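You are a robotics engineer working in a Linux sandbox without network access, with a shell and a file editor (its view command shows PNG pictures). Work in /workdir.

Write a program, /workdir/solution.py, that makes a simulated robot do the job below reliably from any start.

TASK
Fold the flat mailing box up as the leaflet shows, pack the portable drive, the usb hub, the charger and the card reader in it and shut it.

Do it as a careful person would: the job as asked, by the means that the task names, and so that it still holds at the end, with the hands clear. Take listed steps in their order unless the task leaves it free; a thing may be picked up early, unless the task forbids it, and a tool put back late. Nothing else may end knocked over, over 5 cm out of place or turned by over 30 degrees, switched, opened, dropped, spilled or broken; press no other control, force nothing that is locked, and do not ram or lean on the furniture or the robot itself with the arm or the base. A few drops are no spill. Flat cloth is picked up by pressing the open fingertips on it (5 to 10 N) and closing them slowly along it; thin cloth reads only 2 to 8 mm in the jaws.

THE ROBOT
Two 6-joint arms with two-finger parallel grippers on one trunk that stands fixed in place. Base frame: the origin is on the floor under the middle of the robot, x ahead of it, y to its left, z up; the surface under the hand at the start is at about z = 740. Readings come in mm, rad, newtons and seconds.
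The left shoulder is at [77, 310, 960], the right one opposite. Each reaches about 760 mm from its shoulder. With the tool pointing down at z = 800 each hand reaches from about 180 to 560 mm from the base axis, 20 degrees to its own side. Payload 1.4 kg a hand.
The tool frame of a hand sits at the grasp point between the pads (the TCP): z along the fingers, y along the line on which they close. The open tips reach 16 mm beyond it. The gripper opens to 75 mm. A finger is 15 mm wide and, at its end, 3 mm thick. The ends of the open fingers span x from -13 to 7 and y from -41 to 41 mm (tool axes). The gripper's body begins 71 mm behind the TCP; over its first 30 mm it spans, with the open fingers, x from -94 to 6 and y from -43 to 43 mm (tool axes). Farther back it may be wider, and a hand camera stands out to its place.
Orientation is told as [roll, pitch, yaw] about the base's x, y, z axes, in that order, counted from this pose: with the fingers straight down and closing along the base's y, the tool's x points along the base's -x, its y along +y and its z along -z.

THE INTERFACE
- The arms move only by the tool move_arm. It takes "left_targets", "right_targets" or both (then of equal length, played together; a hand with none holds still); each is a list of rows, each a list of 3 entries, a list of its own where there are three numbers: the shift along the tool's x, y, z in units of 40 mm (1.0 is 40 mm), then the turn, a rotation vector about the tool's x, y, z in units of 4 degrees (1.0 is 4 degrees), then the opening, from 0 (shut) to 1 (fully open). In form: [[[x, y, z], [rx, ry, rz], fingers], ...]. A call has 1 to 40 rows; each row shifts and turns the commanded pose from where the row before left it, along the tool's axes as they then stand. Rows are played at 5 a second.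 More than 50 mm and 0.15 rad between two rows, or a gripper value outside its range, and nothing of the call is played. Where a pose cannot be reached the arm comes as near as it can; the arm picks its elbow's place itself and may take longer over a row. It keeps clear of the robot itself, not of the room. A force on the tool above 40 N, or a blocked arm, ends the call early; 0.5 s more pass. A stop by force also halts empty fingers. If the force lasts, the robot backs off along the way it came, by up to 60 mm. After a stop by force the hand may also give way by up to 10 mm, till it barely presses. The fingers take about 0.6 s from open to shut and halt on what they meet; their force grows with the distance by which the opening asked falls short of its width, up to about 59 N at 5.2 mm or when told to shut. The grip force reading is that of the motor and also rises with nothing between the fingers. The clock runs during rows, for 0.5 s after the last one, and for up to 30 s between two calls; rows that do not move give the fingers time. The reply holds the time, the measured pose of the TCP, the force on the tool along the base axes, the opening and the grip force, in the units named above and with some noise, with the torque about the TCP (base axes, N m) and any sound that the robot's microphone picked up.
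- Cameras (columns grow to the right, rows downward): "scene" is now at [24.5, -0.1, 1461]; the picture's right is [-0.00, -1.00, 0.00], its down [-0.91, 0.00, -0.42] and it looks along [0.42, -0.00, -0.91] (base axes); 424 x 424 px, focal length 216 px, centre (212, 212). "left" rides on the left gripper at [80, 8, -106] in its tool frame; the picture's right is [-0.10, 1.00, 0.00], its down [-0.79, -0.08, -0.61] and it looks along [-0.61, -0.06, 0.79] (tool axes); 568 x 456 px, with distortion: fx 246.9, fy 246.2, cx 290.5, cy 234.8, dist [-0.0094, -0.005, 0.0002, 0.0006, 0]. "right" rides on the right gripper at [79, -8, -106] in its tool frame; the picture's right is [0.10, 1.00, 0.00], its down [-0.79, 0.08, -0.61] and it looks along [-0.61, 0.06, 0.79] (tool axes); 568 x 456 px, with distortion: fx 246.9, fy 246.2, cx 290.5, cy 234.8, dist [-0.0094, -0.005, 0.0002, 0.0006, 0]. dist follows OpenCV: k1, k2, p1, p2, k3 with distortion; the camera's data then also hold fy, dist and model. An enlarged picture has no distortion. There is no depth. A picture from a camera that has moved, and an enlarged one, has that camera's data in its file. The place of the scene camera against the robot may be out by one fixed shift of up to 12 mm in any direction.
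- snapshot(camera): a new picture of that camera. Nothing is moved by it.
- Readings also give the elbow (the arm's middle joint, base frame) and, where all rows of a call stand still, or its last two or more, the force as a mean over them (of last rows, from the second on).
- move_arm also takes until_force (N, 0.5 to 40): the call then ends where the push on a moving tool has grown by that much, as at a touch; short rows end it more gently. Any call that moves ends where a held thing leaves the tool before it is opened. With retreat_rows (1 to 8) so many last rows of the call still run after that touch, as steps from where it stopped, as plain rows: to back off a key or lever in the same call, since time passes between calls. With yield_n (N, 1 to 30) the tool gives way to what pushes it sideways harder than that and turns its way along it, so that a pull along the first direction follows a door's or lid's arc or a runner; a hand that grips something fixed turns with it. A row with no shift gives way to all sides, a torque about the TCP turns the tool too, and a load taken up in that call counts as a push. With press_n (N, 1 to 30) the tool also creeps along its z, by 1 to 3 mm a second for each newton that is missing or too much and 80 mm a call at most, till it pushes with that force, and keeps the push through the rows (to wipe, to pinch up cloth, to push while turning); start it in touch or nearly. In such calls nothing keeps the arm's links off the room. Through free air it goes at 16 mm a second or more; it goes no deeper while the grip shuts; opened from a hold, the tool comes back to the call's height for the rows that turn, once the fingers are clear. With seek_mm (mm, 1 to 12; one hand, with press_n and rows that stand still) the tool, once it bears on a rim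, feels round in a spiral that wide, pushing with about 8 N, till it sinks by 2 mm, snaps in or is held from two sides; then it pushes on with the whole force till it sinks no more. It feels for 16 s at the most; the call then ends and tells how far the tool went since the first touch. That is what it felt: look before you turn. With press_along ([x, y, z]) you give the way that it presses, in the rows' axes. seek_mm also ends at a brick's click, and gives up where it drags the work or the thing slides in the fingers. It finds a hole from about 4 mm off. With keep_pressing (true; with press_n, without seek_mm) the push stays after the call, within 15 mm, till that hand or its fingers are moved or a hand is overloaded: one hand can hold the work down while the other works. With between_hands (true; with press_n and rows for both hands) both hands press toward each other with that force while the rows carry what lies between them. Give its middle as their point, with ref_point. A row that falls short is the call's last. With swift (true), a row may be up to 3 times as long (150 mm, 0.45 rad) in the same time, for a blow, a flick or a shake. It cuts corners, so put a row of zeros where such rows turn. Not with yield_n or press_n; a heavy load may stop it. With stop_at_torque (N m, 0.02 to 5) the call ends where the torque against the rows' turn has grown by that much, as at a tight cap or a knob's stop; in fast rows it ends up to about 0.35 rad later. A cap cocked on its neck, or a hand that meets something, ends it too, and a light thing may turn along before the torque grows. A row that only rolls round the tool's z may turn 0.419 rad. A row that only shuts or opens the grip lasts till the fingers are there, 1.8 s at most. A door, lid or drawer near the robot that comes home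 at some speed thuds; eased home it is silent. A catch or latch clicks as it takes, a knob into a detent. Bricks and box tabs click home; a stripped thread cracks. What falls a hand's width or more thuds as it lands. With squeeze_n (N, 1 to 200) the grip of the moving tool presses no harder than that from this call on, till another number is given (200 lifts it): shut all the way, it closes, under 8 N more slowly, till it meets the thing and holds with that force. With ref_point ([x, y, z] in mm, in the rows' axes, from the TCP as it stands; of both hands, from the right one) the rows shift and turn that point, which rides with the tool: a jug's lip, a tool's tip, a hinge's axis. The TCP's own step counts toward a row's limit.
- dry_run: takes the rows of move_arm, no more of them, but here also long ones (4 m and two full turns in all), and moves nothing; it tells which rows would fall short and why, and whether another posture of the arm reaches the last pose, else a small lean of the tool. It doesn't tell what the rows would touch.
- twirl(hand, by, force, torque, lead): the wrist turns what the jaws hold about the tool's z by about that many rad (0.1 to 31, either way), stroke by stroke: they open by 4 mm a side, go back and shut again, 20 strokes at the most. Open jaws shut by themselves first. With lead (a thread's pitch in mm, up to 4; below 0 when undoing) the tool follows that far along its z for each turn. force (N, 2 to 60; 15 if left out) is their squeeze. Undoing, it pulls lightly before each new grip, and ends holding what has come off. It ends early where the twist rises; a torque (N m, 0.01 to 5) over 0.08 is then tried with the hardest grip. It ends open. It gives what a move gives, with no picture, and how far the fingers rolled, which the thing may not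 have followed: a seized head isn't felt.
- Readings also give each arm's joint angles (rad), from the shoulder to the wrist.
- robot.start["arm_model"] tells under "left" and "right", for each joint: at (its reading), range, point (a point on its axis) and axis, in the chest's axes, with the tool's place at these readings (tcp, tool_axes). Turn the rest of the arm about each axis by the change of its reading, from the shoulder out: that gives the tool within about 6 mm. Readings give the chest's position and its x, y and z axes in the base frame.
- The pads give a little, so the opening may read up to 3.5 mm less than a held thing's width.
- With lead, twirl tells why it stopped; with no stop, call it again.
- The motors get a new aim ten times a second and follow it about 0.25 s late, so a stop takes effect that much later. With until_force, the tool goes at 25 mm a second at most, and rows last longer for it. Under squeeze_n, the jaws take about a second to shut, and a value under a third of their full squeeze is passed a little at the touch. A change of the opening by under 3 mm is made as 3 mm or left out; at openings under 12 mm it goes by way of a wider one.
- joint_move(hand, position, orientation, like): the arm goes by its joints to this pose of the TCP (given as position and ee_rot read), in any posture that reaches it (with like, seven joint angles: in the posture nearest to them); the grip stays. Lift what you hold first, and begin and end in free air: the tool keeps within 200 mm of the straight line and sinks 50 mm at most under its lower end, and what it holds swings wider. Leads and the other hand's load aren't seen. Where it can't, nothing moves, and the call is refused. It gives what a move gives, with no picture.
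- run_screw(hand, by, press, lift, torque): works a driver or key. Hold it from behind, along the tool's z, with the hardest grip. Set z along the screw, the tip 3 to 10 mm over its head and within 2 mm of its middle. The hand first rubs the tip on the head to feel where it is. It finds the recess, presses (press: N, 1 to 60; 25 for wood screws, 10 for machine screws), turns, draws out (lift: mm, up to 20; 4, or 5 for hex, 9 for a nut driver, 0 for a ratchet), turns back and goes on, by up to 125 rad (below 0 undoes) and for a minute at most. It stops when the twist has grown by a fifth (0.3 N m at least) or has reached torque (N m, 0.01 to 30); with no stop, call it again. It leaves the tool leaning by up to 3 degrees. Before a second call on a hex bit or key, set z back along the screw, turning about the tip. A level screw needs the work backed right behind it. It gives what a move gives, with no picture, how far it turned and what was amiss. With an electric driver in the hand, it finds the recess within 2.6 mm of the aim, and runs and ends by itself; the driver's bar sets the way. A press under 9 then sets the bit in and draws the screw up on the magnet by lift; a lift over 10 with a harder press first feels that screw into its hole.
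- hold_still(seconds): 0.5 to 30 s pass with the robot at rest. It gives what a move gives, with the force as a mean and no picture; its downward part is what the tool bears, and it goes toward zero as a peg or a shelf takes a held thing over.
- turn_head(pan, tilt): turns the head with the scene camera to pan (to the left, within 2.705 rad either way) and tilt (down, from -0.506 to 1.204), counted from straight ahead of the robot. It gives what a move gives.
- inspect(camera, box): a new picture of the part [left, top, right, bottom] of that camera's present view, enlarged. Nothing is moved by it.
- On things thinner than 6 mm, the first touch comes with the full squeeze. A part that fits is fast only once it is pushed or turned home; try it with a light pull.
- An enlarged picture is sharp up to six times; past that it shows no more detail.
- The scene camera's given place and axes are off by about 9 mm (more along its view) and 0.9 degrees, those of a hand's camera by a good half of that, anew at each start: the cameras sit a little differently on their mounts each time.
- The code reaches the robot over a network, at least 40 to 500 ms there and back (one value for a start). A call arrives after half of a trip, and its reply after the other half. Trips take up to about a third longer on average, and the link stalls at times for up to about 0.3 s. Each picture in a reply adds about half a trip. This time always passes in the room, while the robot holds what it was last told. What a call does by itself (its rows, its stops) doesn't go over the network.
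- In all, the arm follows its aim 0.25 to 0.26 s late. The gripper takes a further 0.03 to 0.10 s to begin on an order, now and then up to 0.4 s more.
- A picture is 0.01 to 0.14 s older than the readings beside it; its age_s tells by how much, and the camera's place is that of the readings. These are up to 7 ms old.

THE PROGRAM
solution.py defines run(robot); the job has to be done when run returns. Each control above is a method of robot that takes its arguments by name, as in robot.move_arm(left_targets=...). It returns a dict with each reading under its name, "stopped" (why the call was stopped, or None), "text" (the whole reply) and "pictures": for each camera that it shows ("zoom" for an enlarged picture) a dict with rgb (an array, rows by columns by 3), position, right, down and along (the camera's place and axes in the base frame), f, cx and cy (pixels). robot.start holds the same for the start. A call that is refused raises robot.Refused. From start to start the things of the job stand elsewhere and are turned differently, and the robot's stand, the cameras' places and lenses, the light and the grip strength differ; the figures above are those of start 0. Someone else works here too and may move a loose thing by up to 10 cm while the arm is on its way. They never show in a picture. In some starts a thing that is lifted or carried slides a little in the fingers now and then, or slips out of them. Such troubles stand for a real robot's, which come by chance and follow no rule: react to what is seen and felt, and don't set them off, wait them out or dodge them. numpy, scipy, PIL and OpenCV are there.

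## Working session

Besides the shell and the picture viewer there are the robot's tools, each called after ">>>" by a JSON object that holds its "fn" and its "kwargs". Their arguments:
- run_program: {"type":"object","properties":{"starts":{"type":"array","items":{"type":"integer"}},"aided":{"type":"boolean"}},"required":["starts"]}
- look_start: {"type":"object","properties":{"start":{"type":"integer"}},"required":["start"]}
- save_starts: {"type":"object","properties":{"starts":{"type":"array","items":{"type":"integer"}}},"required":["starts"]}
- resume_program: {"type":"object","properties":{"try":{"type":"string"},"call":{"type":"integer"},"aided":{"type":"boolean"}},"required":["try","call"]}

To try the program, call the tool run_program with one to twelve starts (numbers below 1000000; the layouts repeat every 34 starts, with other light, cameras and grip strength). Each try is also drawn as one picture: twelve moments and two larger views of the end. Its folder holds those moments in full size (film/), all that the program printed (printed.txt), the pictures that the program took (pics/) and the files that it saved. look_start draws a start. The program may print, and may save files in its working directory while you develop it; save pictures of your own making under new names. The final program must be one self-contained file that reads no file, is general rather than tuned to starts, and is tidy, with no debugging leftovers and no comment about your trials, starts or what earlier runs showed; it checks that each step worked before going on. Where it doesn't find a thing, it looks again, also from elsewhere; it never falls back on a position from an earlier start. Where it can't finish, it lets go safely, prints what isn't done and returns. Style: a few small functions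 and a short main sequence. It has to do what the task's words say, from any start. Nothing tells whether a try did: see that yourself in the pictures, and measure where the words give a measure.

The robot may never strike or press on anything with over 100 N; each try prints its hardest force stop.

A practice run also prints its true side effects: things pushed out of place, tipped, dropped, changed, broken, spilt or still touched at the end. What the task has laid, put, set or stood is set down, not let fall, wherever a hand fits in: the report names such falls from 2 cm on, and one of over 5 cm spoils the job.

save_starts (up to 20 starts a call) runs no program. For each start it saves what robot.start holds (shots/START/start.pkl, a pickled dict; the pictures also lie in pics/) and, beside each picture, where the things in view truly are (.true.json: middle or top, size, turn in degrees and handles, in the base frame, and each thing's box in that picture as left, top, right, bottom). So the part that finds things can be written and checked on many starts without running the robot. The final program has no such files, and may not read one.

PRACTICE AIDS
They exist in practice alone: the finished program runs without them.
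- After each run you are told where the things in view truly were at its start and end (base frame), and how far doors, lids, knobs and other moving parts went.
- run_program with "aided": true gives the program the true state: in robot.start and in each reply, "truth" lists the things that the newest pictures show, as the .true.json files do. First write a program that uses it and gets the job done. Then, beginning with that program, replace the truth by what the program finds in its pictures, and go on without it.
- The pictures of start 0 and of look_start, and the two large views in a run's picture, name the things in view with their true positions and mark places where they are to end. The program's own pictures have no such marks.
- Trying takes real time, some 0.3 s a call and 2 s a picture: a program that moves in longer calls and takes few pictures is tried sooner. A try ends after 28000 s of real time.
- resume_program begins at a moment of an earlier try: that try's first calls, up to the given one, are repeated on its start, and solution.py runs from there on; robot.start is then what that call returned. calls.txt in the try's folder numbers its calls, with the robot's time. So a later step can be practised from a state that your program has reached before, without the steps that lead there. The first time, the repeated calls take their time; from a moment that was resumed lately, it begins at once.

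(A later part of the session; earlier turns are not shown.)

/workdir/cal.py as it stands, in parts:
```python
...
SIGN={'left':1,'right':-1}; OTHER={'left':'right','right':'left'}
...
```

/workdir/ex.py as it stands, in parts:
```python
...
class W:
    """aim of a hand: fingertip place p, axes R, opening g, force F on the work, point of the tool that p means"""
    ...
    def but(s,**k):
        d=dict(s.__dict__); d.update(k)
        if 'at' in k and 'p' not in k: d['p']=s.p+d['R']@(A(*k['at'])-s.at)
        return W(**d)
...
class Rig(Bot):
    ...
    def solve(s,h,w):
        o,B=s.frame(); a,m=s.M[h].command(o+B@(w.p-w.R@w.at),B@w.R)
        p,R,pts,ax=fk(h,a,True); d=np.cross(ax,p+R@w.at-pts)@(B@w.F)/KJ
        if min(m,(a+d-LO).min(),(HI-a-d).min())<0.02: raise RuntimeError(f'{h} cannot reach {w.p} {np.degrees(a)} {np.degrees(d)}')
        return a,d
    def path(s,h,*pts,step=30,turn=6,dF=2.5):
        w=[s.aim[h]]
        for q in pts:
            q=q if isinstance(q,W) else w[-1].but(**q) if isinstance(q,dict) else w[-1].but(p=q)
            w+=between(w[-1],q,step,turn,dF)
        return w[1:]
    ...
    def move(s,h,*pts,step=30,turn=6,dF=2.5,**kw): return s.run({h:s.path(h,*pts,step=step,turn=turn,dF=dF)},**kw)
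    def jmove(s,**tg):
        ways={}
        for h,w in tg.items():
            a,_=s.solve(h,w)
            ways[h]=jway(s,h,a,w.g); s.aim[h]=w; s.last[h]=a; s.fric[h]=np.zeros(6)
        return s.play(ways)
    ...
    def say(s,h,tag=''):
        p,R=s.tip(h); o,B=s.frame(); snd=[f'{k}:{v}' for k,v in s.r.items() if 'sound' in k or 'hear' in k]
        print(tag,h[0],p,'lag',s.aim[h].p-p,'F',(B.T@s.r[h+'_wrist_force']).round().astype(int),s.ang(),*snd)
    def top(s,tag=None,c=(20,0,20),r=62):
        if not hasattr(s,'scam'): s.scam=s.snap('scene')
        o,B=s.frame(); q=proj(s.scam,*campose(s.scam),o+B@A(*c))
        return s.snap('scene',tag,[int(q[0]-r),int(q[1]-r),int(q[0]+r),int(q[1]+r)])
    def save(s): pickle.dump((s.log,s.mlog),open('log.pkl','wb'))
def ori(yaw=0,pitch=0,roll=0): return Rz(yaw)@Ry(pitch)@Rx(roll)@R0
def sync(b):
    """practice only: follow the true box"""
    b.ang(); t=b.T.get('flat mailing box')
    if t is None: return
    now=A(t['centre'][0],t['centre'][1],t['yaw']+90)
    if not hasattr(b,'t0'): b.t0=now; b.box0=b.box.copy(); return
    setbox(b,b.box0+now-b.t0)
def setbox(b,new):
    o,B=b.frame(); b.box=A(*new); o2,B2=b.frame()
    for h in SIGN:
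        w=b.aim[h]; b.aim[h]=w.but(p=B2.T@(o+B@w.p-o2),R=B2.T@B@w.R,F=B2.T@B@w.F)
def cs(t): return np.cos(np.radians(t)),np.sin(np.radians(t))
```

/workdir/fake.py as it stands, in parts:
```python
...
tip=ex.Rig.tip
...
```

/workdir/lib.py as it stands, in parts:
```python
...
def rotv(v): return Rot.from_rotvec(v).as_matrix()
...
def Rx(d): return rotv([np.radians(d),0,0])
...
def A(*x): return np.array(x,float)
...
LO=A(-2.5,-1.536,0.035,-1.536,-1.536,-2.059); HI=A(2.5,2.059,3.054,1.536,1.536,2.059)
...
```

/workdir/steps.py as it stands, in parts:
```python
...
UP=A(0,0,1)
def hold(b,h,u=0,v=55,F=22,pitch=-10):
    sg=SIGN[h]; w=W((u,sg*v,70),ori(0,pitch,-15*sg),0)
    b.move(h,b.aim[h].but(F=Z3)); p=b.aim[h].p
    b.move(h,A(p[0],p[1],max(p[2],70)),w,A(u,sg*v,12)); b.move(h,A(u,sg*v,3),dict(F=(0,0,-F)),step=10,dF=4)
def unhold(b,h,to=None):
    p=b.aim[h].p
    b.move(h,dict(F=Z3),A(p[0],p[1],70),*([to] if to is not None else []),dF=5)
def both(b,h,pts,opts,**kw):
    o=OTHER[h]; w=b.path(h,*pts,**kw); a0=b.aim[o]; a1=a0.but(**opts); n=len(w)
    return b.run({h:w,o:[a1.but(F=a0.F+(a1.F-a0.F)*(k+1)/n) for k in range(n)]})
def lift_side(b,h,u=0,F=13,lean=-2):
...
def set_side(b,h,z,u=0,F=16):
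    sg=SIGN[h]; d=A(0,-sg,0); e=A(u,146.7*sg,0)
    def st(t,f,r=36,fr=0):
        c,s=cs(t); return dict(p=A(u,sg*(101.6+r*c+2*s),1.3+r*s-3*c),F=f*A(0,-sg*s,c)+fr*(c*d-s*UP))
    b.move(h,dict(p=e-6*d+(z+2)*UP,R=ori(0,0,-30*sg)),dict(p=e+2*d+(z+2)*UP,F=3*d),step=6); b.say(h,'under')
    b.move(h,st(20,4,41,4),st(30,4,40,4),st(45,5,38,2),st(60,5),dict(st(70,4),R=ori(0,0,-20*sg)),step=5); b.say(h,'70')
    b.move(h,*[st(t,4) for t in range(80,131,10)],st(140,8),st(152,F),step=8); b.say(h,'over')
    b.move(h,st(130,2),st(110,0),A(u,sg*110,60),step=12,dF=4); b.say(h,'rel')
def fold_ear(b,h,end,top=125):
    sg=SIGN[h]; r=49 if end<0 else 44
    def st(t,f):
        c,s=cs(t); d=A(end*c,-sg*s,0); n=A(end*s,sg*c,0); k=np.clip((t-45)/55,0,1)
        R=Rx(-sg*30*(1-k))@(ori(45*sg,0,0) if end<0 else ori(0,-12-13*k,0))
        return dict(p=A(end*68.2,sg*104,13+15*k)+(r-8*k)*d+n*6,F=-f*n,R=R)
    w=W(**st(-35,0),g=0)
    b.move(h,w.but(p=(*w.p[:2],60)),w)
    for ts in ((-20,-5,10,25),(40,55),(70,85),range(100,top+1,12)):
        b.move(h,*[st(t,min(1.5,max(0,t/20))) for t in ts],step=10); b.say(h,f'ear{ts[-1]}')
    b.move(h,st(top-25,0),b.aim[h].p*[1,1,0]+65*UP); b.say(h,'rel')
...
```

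View /workdir/tmp/a.png

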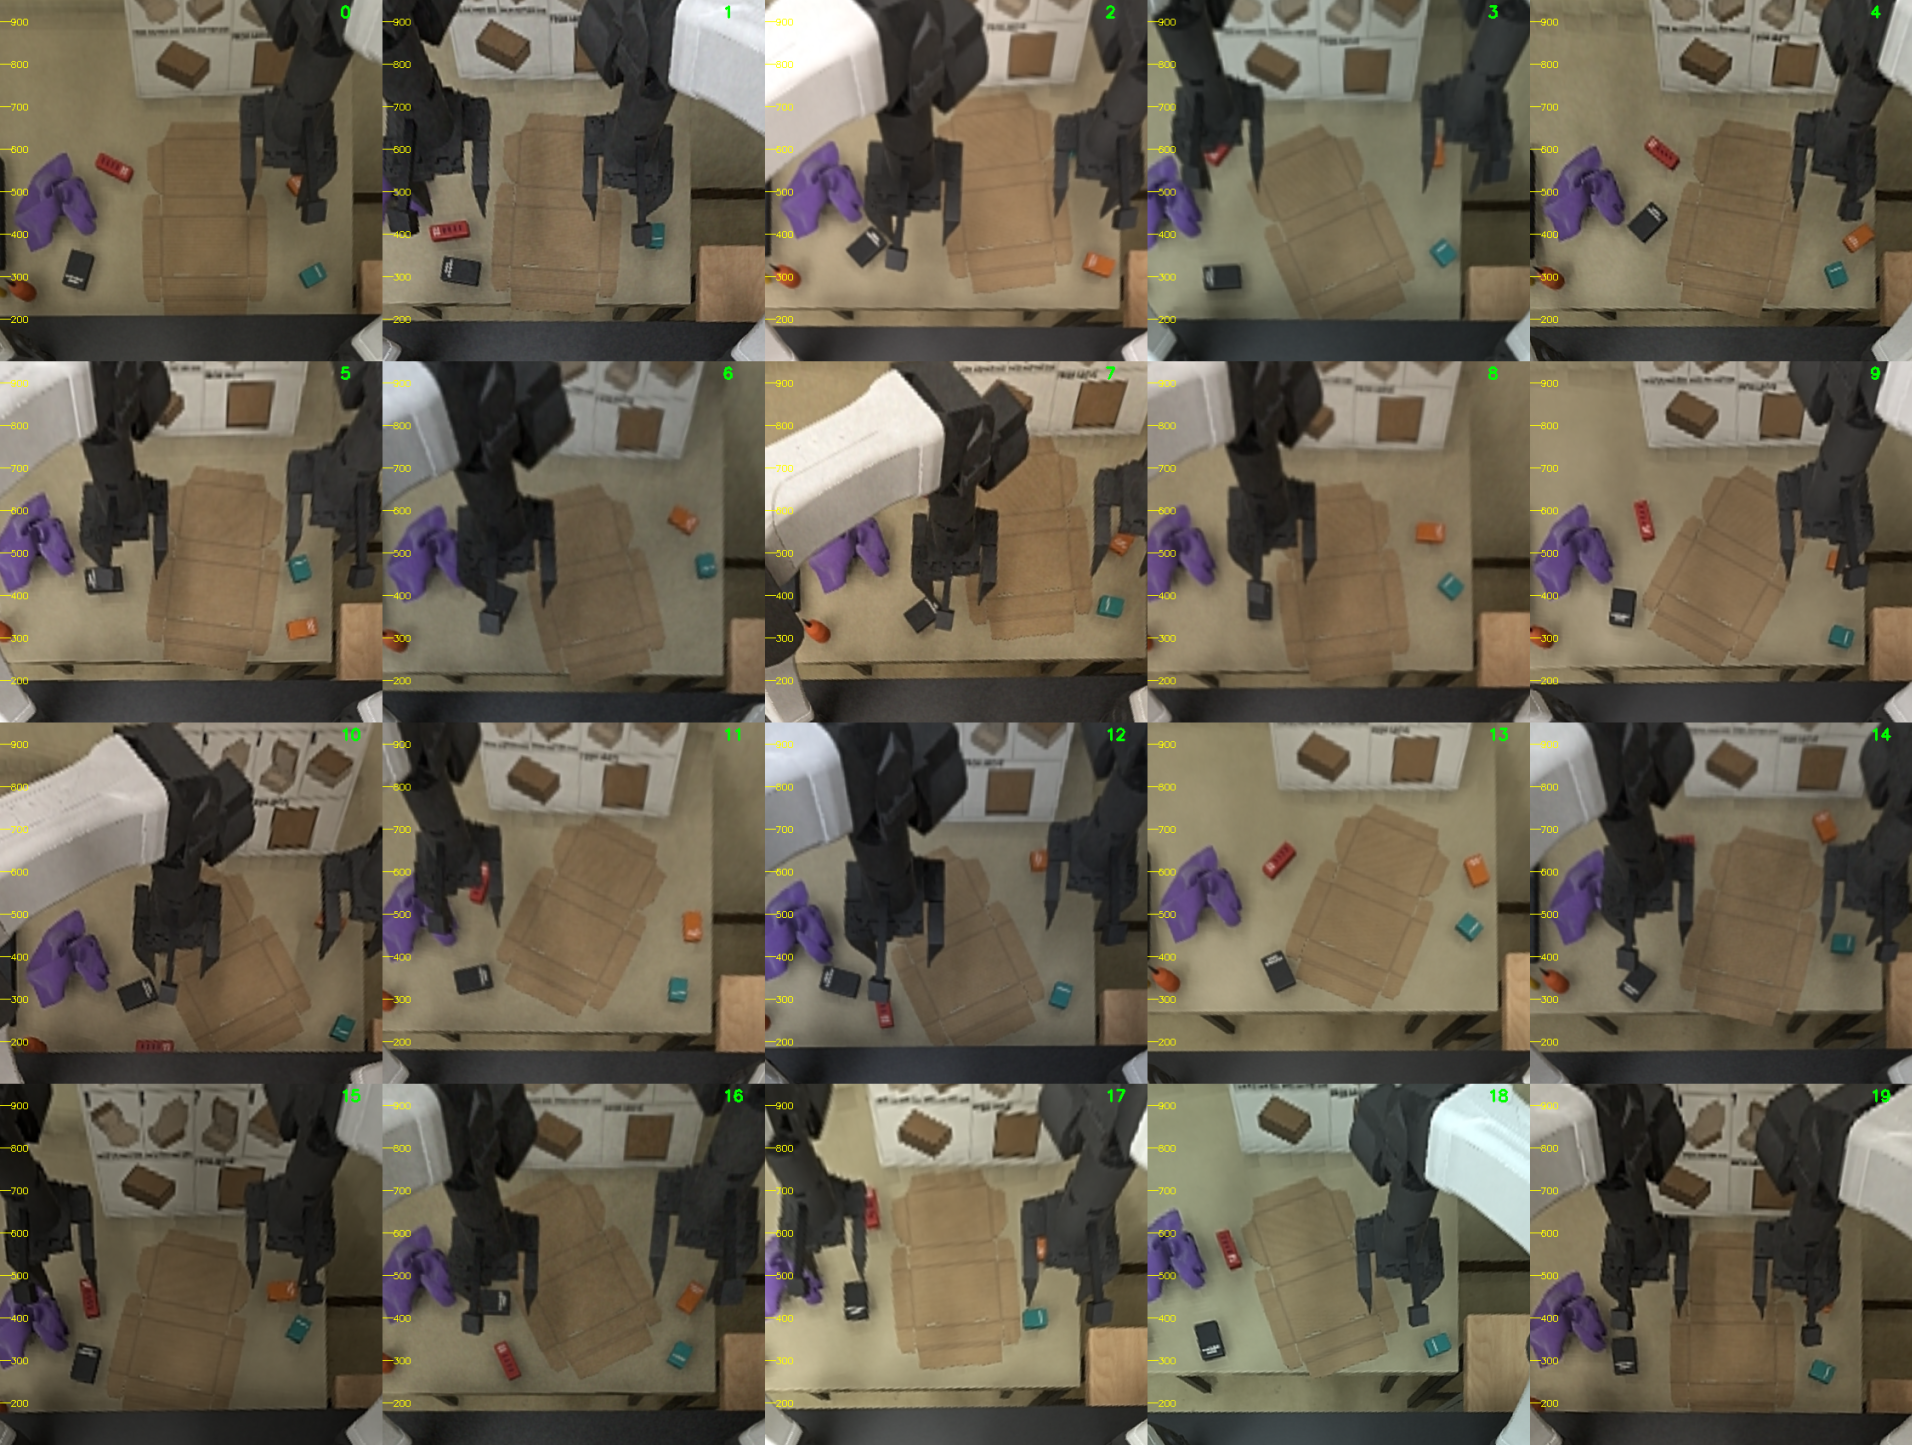

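```bash
cd /workdir && python3 - <<'E'
s=open('steps.py').read()
i=s.index("def fold_ear")
s=s[:i]+'''def can(b,h,w,m=0.06):
    try: a,d=b.solve(h,w)
    except RuntimeError: return False
    return min((a-LO).min(),(HI-a).min())>m
def fold_ear(b,h,end,top=130,side=79):
    sg=SIGN[h]; c,s=cs(side); a=A(0,sg*c,s); d=A(end,0,0); ax=np.cross(d,A(0,-sg*s,c)); P=A(end*68.2,sg*101.6,1.3)
    R=Rx(-sg*(90-side))@ori(0,0 if end<0 else -18,0); r=44 if end<0 else 36
    def st(t,g,f=0):
        Q=rotv(ax*np.radians(t)); return W(P+20*a+Q@d*r,Q@R,g/75,f*Q@np.cross(ax,d))
    w=st(-8,32); b.move(h,w.but(p=w.p+42*UP),w); b.move(h,st(-8,6)); b.say(h,'fork')
    ts=[t for t in range(0,top+1,5) if can(b,h,st(t,6))]
    b.move(h,*[st(t,6,min(1.5,t/20)) for t in ts if t<=45],turn=7); b.say(h,'45')
    b.move(h,*[st(t,6,1.5) for t in ts if t>45],turn=7); b.say(h,f'ear{ts[-1]}')
    w=st(ts[-1]*0.6,6); b.move(h,*[st(t,6) for t in np.linspace(ts[-1],ts[-1]*0.6,4)],w.but(g=0.4),w.but(g=0.4,p=w.p+45*UP),turn=8); b.say(h,'rel')
def lift_end(b,h,end,r,v,F=9,top=40,pitch=0):
    sg=SIGN[h]; d=A(0,-sg,0); F0=b.aim[OTHER[h]].F
    def arc(t,f,ft=0,out=0):
        c,s=cs(t); return dict(p=A(end*(71.6+r*c),sg*(v+out),z+r*s),F=f*d+ft*A(-end*s,0,c))
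    z=0; e=arc(0,0)['p']
    b.move(h,W(e-8*d+70*UP,ori(0,pitch,0),0,at=(-7 if pitch<-5 else 0,-2*sg,16)),e-8*d+10*UP); b.move(h,dict(p=e-7*d,F=-4*UP),e,step=8); z=b.tip(h)[0][2]
    both(b,h,[dict(p=e+z*UP,F=F*d-3*UP)],dict(F=F0-0.4*F*d),dF=2); b.say(h,f'edge z{z:.1f}')
    for t0,t1,st in ((0,10,1.5),(10,20,2),(20,top,3)):
        b.move(h,arc(t0,F,min(3,t0/4)),arc(t1,F,3),step=st,dF=1); b.say(h,t1)
    both(b,h,[arc(top*0.6,2),arc(top*0.5,0,0,15)],dict(F=F0),step=10,dF=3); b.say(h,'rel')
def raise_end(b,h,end,r,v,top=100,pitch=0,ft=3.5):
    sg=SIGN[h]; d=A(0,-sg,0)
    def arc(t,f,ft=0,out=0):
        c,s=cs(t); return dict(p=A(end*(71.6+r*c),sg*(v+out),1+r*s),F=f*d+ft*A(-end*s,0,c))
    w=W(**arc(12,0,0,14),R=ori(0,pitch,-38*sg),g=0,at=(-7 if end>0 else -16,-5*sg,4) if end<0 else (6.5,-5*sg,4))
    b.move(h,w,arc(12,0),step=10); b.say(h,'under')
    for ts in ((20,30),(40,50,60),(70,80),range(90,top+1,10)):
        b.move(h,*[arc(t,3,ft) for t in ts],step=8); b.say(h,ts[-1])
    b.move(h,arc(top-20,2),arc(top-35,0),arc(top-35,0,0,25),step=15); b.say(h,'rel')
'''
open('steps.py','w').write(s)
s=open('ex.py').read()
s=s.replace("def setbox(b,new):","def resume(b,**aims):\n    for h,F in aims.items():\n        w=b.aim[h].but(g=0,F=F); b.aim[h]=w\ndef setbox(b,new):")
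open('ex.py','w').write(s)
E
cat > solution.py <<'E'
import sys; sys.path.insert(0,'/workdir')
from steps import *
def run(robot):
    b=Rig(robot,'/workdir/cal0.pkl')
    try: go(b)
    finally: b.save()
def go(b):
    b.robot.turn_head(pan=0,tilt=1.0)
    b.jmove(left=W((0,160,70),ori(0,0,-15),0),right=W((0,-158,70),ori(0,0,0),0))
    b.top(); b.move('left',A(0,160,69)); sync(b)
    hold(b,'left'); set_side(b,'right',lift_side(b,'right'))
    unhold(b,'left',A(0,150,70)); hold(b,'right',v=60); sync(b)
    set_side(b,'left',lift_side(b,'left')); b.top(); print('EARS')
    fold_ear(b,'left',-1); fold_ear(b,'left',1); b.top()
    b.move('left',W((0,130,70),ori(0,-10,-15),0),turn=8)
    unhold(b,'right',A(0,-150,70)); hold(b,'left',v=60,F=15); sync(b)
    fold_ear(b,'right',1); fold_ear(b,'right',-1); b.top()
    b.move('right',W((-100,-130,80),ori(),0),turn=8)
    unhold(b,'left'); hold(b,'left',u=-35,v=30); sync(b); print('FRONT')
    lift_end(b,'right',-1,78,97); b.top()
    raise_end(b,'right',-1,72,97); b.top()
E
sed -i '/^o=steps.drag/,/^steps.drag=d/d' fake.py; python3 fake.py 2>&1 | tail -1
```

```text
ok 169.0
```

>>> {"fn": "run_program", "kwargs": {"starts": [0], "aided": true}}

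```text
start 0: the program ran to its end; ended at 168 s after 78 calls; force stops 0; side effects: parcel is still touched; picture: runs/021_start0/film.png
truly, at the start (base frame, mm): flat mailing box middle [350.0, -32.0, 741.0], turned -90.0 degrees; portable drive middle [295.0, 263.0, 748.0], turned -107.0 degrees; flat mailing box inside top [352.0, -32.0, 743.0], turned -90.0 degrees; usb hub middle [529.0, 177.0, 749.0], turned -27.0 degrees; charger middle [278.0, -281.0, 750.0], turned 28.0 degrees; card reader middle [498.0, -258.0, 748.0], turned -143.0 degrees; key brush middle [245.0, 445.0, 781.0], turned -90.0 degrees; lens pen middle [245.0, 505.0, 773.0], turned -90.0 degrees; flat mailing box right side middle [350.0, -156.0, 741.0], turned to 0.0 degrees (shut 90.0, open 0.0); flat mailing box right front ear middle [253.0, -156.0, 741.0], turned to -0.0 degrees (shut 90.0, open 0.0); air bulb middle [245.0, 385.0, 784.0], turned -90.0 degrees; flat mailing box front wall middle [256.0, -32.0, 741.0], turned to -0.0 degrees (shut 90.0, open 0.0); flat mailing box wall top middle [230.0, -32.0, 741.0], turned to -0.0 degrees (shut 90.0, open 0.0); flat mailing box inner wall middle [205.0, -32.0, 741.0], turned to 0.0 degrees (shut 90.0, open 0.0); flat mailing box right back ear middle [444.0, -156.0, 741.0], turned to 0.0 degrees (shut 90.0, open 0.0); flat mailing box back wall middle [445.0, -32.0, 741.0], turned to -0.0 degrees (shut 90.0, open 0.0)
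truly, at the end (base frame, mm): flat mailing box middle [351.0, -33.0, 741.0], turned -90.0 degrees; portable drive middle [295.0, 263.0, 748.0], turned -107.0 degrees; flat mailing box inside top [352.0, -33.0, 743.0], turned -90.0 degrees; usb hub middle [529.0, 177.0, 749.0], turned -27.0 degrees; charger middle [278.0, -281.0, 750.0], turned 28.0 degrees; card reader middle [498.0, -258.0, 748.0], turned -143.0 degrees; flat mailing box front wall middle [257.0, -33.0, 742.0], turned to 0.2 degrees (shut 90.0, open 0.0); flat mailing box right front ear middle [260.0, -124.0, 768.0], turned to 38.1 degrees (shut 90.0, open 0.0); flat mailing box left front ear middle [261.0, 59.0, 768.0], turned to 37.5 degrees (shut 90.0, open 0.0); flat mailing box left side middle [351.0, 75.0, 763.0], turned to 72.3 degrees (shut 90.0, open 0.0); flat mailing box wall top middle [231.0, -33.0, 742.0], turned to 0.5 degrees (shut 90.0, open 0.0); flat mailing box inner wall middle [205.0, -32.0, 742.0], turned to 0.6 degrees (shut 90.0, open 0.0); flat mailing box left back ear middle [429.0, 52.0, 770.0], turned to 68.5 degrees (shut 90.0, open 0.0); flat mailing box right side middle [350.0, -141.0, 763.0], turned to 73.2 degrees (shut 90.0, open 0.0); flat mailing box back wall middle [445.0, -34.0, 742.0], turned to 0.1 degrees (shut 90.0, open 0.0); flat mailing box right back ear middle [429.0, -119.0, 770.0], turned to 66.0 degrees (shut 90.0, open 0.0)
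truly, parts that move: flat mailing box right side turns from 90 (shut) to 0 (open) degrees: 0 at the start, 0 to 144.7 on the way, 73.2 at the end; flat mailing box right front ear turns from 90 (shut) to 0 (open) degrees: -0 at the start, -21.2 to 79.2 on the way, 38.1 at the end; flat mailing box front wall turns from 90 (shut) to 0 (open) degrees: -0 at the start, -0 to 12.7 on the way, 0.2 at the end; flat mailing box wall top turns from 90 (shut) to 0 (open) degrees: -0 at the start, -0 to 2.3 on the way, 0.5 at the end; flat mailing box inner wall turns from 90 (shut) to 0 (open) degrees: 0 at the start, -0.2 to 0.7 on the way, 0.6 at the end; flat mailing box right back ear turns from 90 (shut) to 0 (open) degrees: 0 at the start, -21.2 to 130.5 on the way, 66 at the end; flat mailing box back wall turns from 90 (shut) to 0 (open) degrees: -0 at the start, -0 to 0.1 on the way, 0.1 at the end; flat mailing box left side turns from 90 (shut) to 0 (open) degrees: 0 at the start, 0 to 146.4 on the way, 72.3 at the end
t0
45 r [ 90.6 -78.1  23.3] lag [ 3.  -2.4  2.5] F [0 0 0] LBE=68 LFE=38 LS=72 RBE=46 RS=79 | 351,-32,741 y0 t0
ear130 r [ 43.  -82.3  25.3] lag [2.1 3.9 0.9] F [0 0 0] LBE=68 LFE=38 LS=72 RBE=130 RFE=-9 RS=71 | 350,-32,741 y0 t0
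rel r [ 76.1 -71.6  71.5] lag [-0.4  0.7  1.1] F [ 0  0 -1] LBE=68 LFE=38 LS=72 RBE=66 RS=72 | 351,-32,741 y0 t0
fork r [-115.1 -112.9   17.6] lag [3.3 1.5 2.2] F [ 0 -1  1] LBE=68 LFE=38 LS=72 RBE=66 RFE=-7 RS=73 | 351,-32,741 y0 t0
45 r [-100.6  -72.6   23.5] lag [ 1.3 -2.3  3.4] F [1 0 0] LBE=68 LFE=38 LS=72 RBE=66 RFE=43 RS=76 | 351,-32,741 y0 t0
ear80 r [-74.6 -60.9  26.1] lag [-1.3 -2.   3.1] F [-1 -1  0] LBE=68 LFE=38 LS=72 RBE=66 RFE=79 RS=76 | 351,-32,741 y0 t0
rel r [-96.3 -72.5  72. ] lag [-1.3 -0.8  0.1] F [-1  0 -1] LBE=68 LFE=38 LS=72 RBE=66 RFE=38 RS=76 | 351,-32,741 y0 t0
FRONT
TEXT ["right hand out of reach, approached as far as the arm can: row 2 (row 2: the arm would meet the robot's body; short by 5.0 mm and 0.0 rad)"]
edge z1.7 r [-148.9  -94.     3.4] lag [-0.7 -3.  -1.7] F [ 0 -7 -3] LBE=68 LFE=38 LS=72 RBE=66 RFE=39 RS=77 | 351,-33,741 y0 t0
10 r [-146.4  -93.2   20. ] lag [-2.  -3.8 -4.8] F [ 0 -7 -4] FW=13 IW=1 LBE=68 LFE=38 LS=72 RBE=66 RFE=38 RS=76 WT=2 | 351,-33,741 y0 t0
20 r [-113.2  -46.1   48.6] lag [-31.7 -50.9 -20.2] F [0 1 0] LBE=68 LFE=38 LS=72 RBE=66 RFE=38 RS=73 | 351,-33,741 y0 t0
40 r [-98.7 -46.3  72.4] lag [-32.6 -50.7 -20.5] F [0 1 0] LBE=68 LFE=38 LS=72 RBE=66 RFE=38 RS=73 | 351,-33,741 y0 t0
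rel r [-148.2 -121.4   31.1] lag [ 3.3  9.4 -2.7] F [1 0 0] LBE=68 LFE=38 LS=72 RBE=66 RFE=38 RS=73 | 351,-33,741 y0 t0
TEXT ["right hand out of reach, approached as far as the arm can: row 4 (row 4: the arm would meet the robot's body; short by 3.0 mm and 0.035 rad)"]
under r [-139.4 -120.7   28.3] lag [ -2.6  23.7 -12.4] F [0 1 1] LBE=68 LFE=38 LS=72 RBE=66 RFE=38 RS=73 | 351,-33,741 y0 t0
30 r [-111.2  -97.1   59.6] lag [-22.8   0.1 -22.6] F [ 0  1 -1] LBE=68 LFE=38 LS=72 RBE=66 RFE=38 RS=73 | 351,-33,741 y0 t0
60 r [-78.5 -87.2  88.2] lag [-29.1  -9.8 -24.8] F [-1  0  0] LBE=68 LFE=38 LS=72 RBE=66 RFE=38 RS=73 | 351,-33,741 y0 t0
80 r [-56.1 -89.1  91.8] lag [-28.   -7.9 -19.9] F [ 0  0 -1] LBE=68 LFE=38 LS=72 RBE=66 RFE=38 RS=73 | 351,-33,741 y0 t0
100 r [-32.4 -92.4  88.3] lag [-26.7  -4.6 -16.4] F [-2  0  0] LBE=68 LFE=38 LS=72 RBE=66 RFE=38 RS=73 | 351,-33,741 y0 t0
rel r [ -96.1 -128.    86.6] lag [ -5.9   6.  -20.4] F [ 0  0 -1] LBE=68 LFE=38 LS=72 RBE=66 RFE=38 RS=73 | 351,-33,741 y0 t0
```

```bash
cd /workdir && ls && wc -l *.py && cat lib.py
```

```text
__pycache__
cal.py
cal0.pkl
cal9.pkl
dev.py
ex.py
fake.py
last.sh
lib.py
mont.py
pics
runs
shots
solution.py
start0
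steps.py
t1.py
t2.py
t3.py
t4.py
t5.py
t6.py
t7.py
tmp
vis.py
   95 cal.py
   22 dev.py
   92 ex.py
   21 fake.py
   76 lib.py
   15 mont.py
   21 solution.py
   62 steps.py
   22 t1.py
   39 t2.py
   35 t3.py
    6 t4.py
   14 t5.py
    7 t6.py
   11 t7.py
   84 vis.py
  622 total
import numpy as np, cv2, pickle
from scipy.spatial.transform import Rotation as Rot
R0=np.diag([-1.,1,-1])
np.set_printoptions(precision=1,suppress=True,linewidth=160)
def rotv(v): return Rot.from_rotvec(v).as_matrix()
def logr(R): return Rot.from_matrix(R).as_rotvec()
def Rx(d): return rotv([np.radians(d),0,0])
def Ry(d): return rotv([0,np.radians(d),0])
def Rz(d): return rotv([0,0,np.radians(d)])
def A(*x): return np.array(x,float)
def readpose(r,h):
    return np.array(r[h+'_position'],float), Rot.from_euler('xyz',r[h+'_ee_rot']).as_matrix()@R0
class Bot:
    def __init__(s,robot):
        s.robot=robot; s.r=robot.start; s.log=[]
        s.cmd={h:list(readpose(s.r,h))+[min(1,s.r[h+'_opening']/75)] for h in ('left','right')}
    def pose(s,h): return readpose(s.r,h)
    def rows(s,h,way):
        p,R,_=s.cmd[h]; out=[]
        for q,Q,g in way:
            out.append([(R.T@(q-p)/40).tolist(),(np.degrees(logr(R.T@Q))/4).tolist(),float(g)]); p,R=q,Q
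        return out
    def play(s,ways,**kw):
        n=max(len(w) for w in ways.values())
        ways={h:list(w)+[w[-1]]*(n-len(w)) for h,w in ways.items()}
        for i in range(0,n,40):
            s.r=s.robot.move_arm(**{h+'_targets':s.rows(h,w[i:i+40]) for h,w in ways.items()},**kw)
            extra=[l for l in s.r['text'].split('\n') if not l.startswith(('left_','right_','t:','chest','head')) and 'joints allow' not in l]
            if extra: print('TEXT',extra)
            for h,w in ways.items():
                s.cmd[h]=list(w[i:i+40][-1])
                if s.r['stopped']: s.cmd[h][:2]=s.pose(h)
            if s.r['stopped']: print('STOP',s.r['stopped']); break
        return s.r
    def line(s,h,p=None,R=None,g=None,step=35,turn=7.5,frm=None):
        p0,Q0,g0=frm or s.cmd[h]
        p=p0 if p is None else np.asarray(p,float); R=Q0 if R is None else R; g=g0 if g is None else g
        w=logr(Q0.T@R)
        n=max(1,int(np.ceil(max(np.linalg.norm(p-p0)/step,np.degrees(np.linalg.norm(w))/turn))))
        return [(p0+(p-p0)*k/n,Q0@rotv(w*k/n),g) for k in range(1,n+1)]
    def go(s,h,p=None,R=None,g=None,step=35,turn=7.5,**kw):
        return s.play({h:s.line(h,p,R,g,step,turn)},**kw)
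    def snap(s,cam,tag=None,box=None):
        r=s.robot.inspect(camera=cam,box=box) if box else s.robot.snapshot(camera=cam)
        pic=r['pictures']['zoom' if box else cam]
        s.truth={t['name'].replace('flat mailing box ',''):t for t in r.get('truth',[])}
        s.log.append(dict(tag=tag,cam=cam,pic=pic,read={k:v for k,v in s.r.items() if k not in('pictures','text','truth')},truth=s.truth,cmd={h:list(v) for h,v in s.cmd.items()}))
        return pic
    def save(s): pickle.dump(s.log,open('log.pkl','wb'))
    def show(s,h,tag=''):
        p,R=s.pose(h); print(tag,h[0],p,'cmd-p',s.cmd[h][0]-p,'dR',np.degrees(logr(s.cmd[h][1]@R.T)),'F',np.array(s.r[h+'_wrist_force']),'o',s.r[h+'_opening'])

# ---------------- kinematics
BASE={'left':A(60,300,960),'right':A(60,-300,960)}
LO=A(-2.5,-1.536,0.035,-1.536,-1.536,-2.059); HI=A(2.5,2.059,3.054,1.536,1.536,2.059)
def joints(r,h):
    q=r[h+'_joint angles']; s=1 if h=='left' else -1
    return A(-s*q[0],q[1],q[3],q[4],s*(q[5]-np.pi/2),s*q[6])
def fk(h,a,full=False):
    ex,ey,ez=np.eye(3); p=BASE[h].copy(); pts=[p]; axes=[ez]
    R=rotv(ez*a[0])
    for off,ax,ang in (((20,0,0),ey,a[1]),((0,0,264),ey,a[2]-np.pi/2),((245,0,60),ey,a[3]-np.pi/2),((0,0,-74),ex,a[4]),((0,0,0),ez,a[5])):
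        p=p+R@off; pts.append(p); axes.append(R@ax); R=R@rotv(ax*ang)
    p=p+R@A(-44,0,-166.3)
    return (p,R@R0,np.array(pts),np.array(axes)) if full else (p,R@R0)
def ik(h,p,R):
    W=p-R@A(44,0,166.3)-BASE[h]
    a1=np.arctan2(W[1],W[0]); M=rotv([0,0,-a1])@R@R0
    a5=np.arcsin(np.clip(-M[1,2],-1,1)); th=np.arctan2(M[0,2],M[2,2]); a6=np.arctan2(M[1,0],M[1,1])
    x=np.hypot(W[0],W[1])-20+74*np.sin(th); z=W[2]+74*np.cos(th)
    d=np.hypot(x,z); L1,L2=264,np.hypot(245,60)
    c=(d*d-L1*L1-L2*L2)/(2*L1*L2); bend=np.arccos(np.clip(c,-1,1))
    a2=np.arctan2(x,z)-np.arctan2(L2*np.sin(bend),L1+L2*np.cos(bend))
    a3=bend+np.arctan2(60,245)
    a=A(a1,a2,a3,th-a2-a3+np.pi,a5,a6)
    return a,min((a-LO).min(),(HI-a).min(),bend-0.25 if c<1 else -0.25-(c-1))
```

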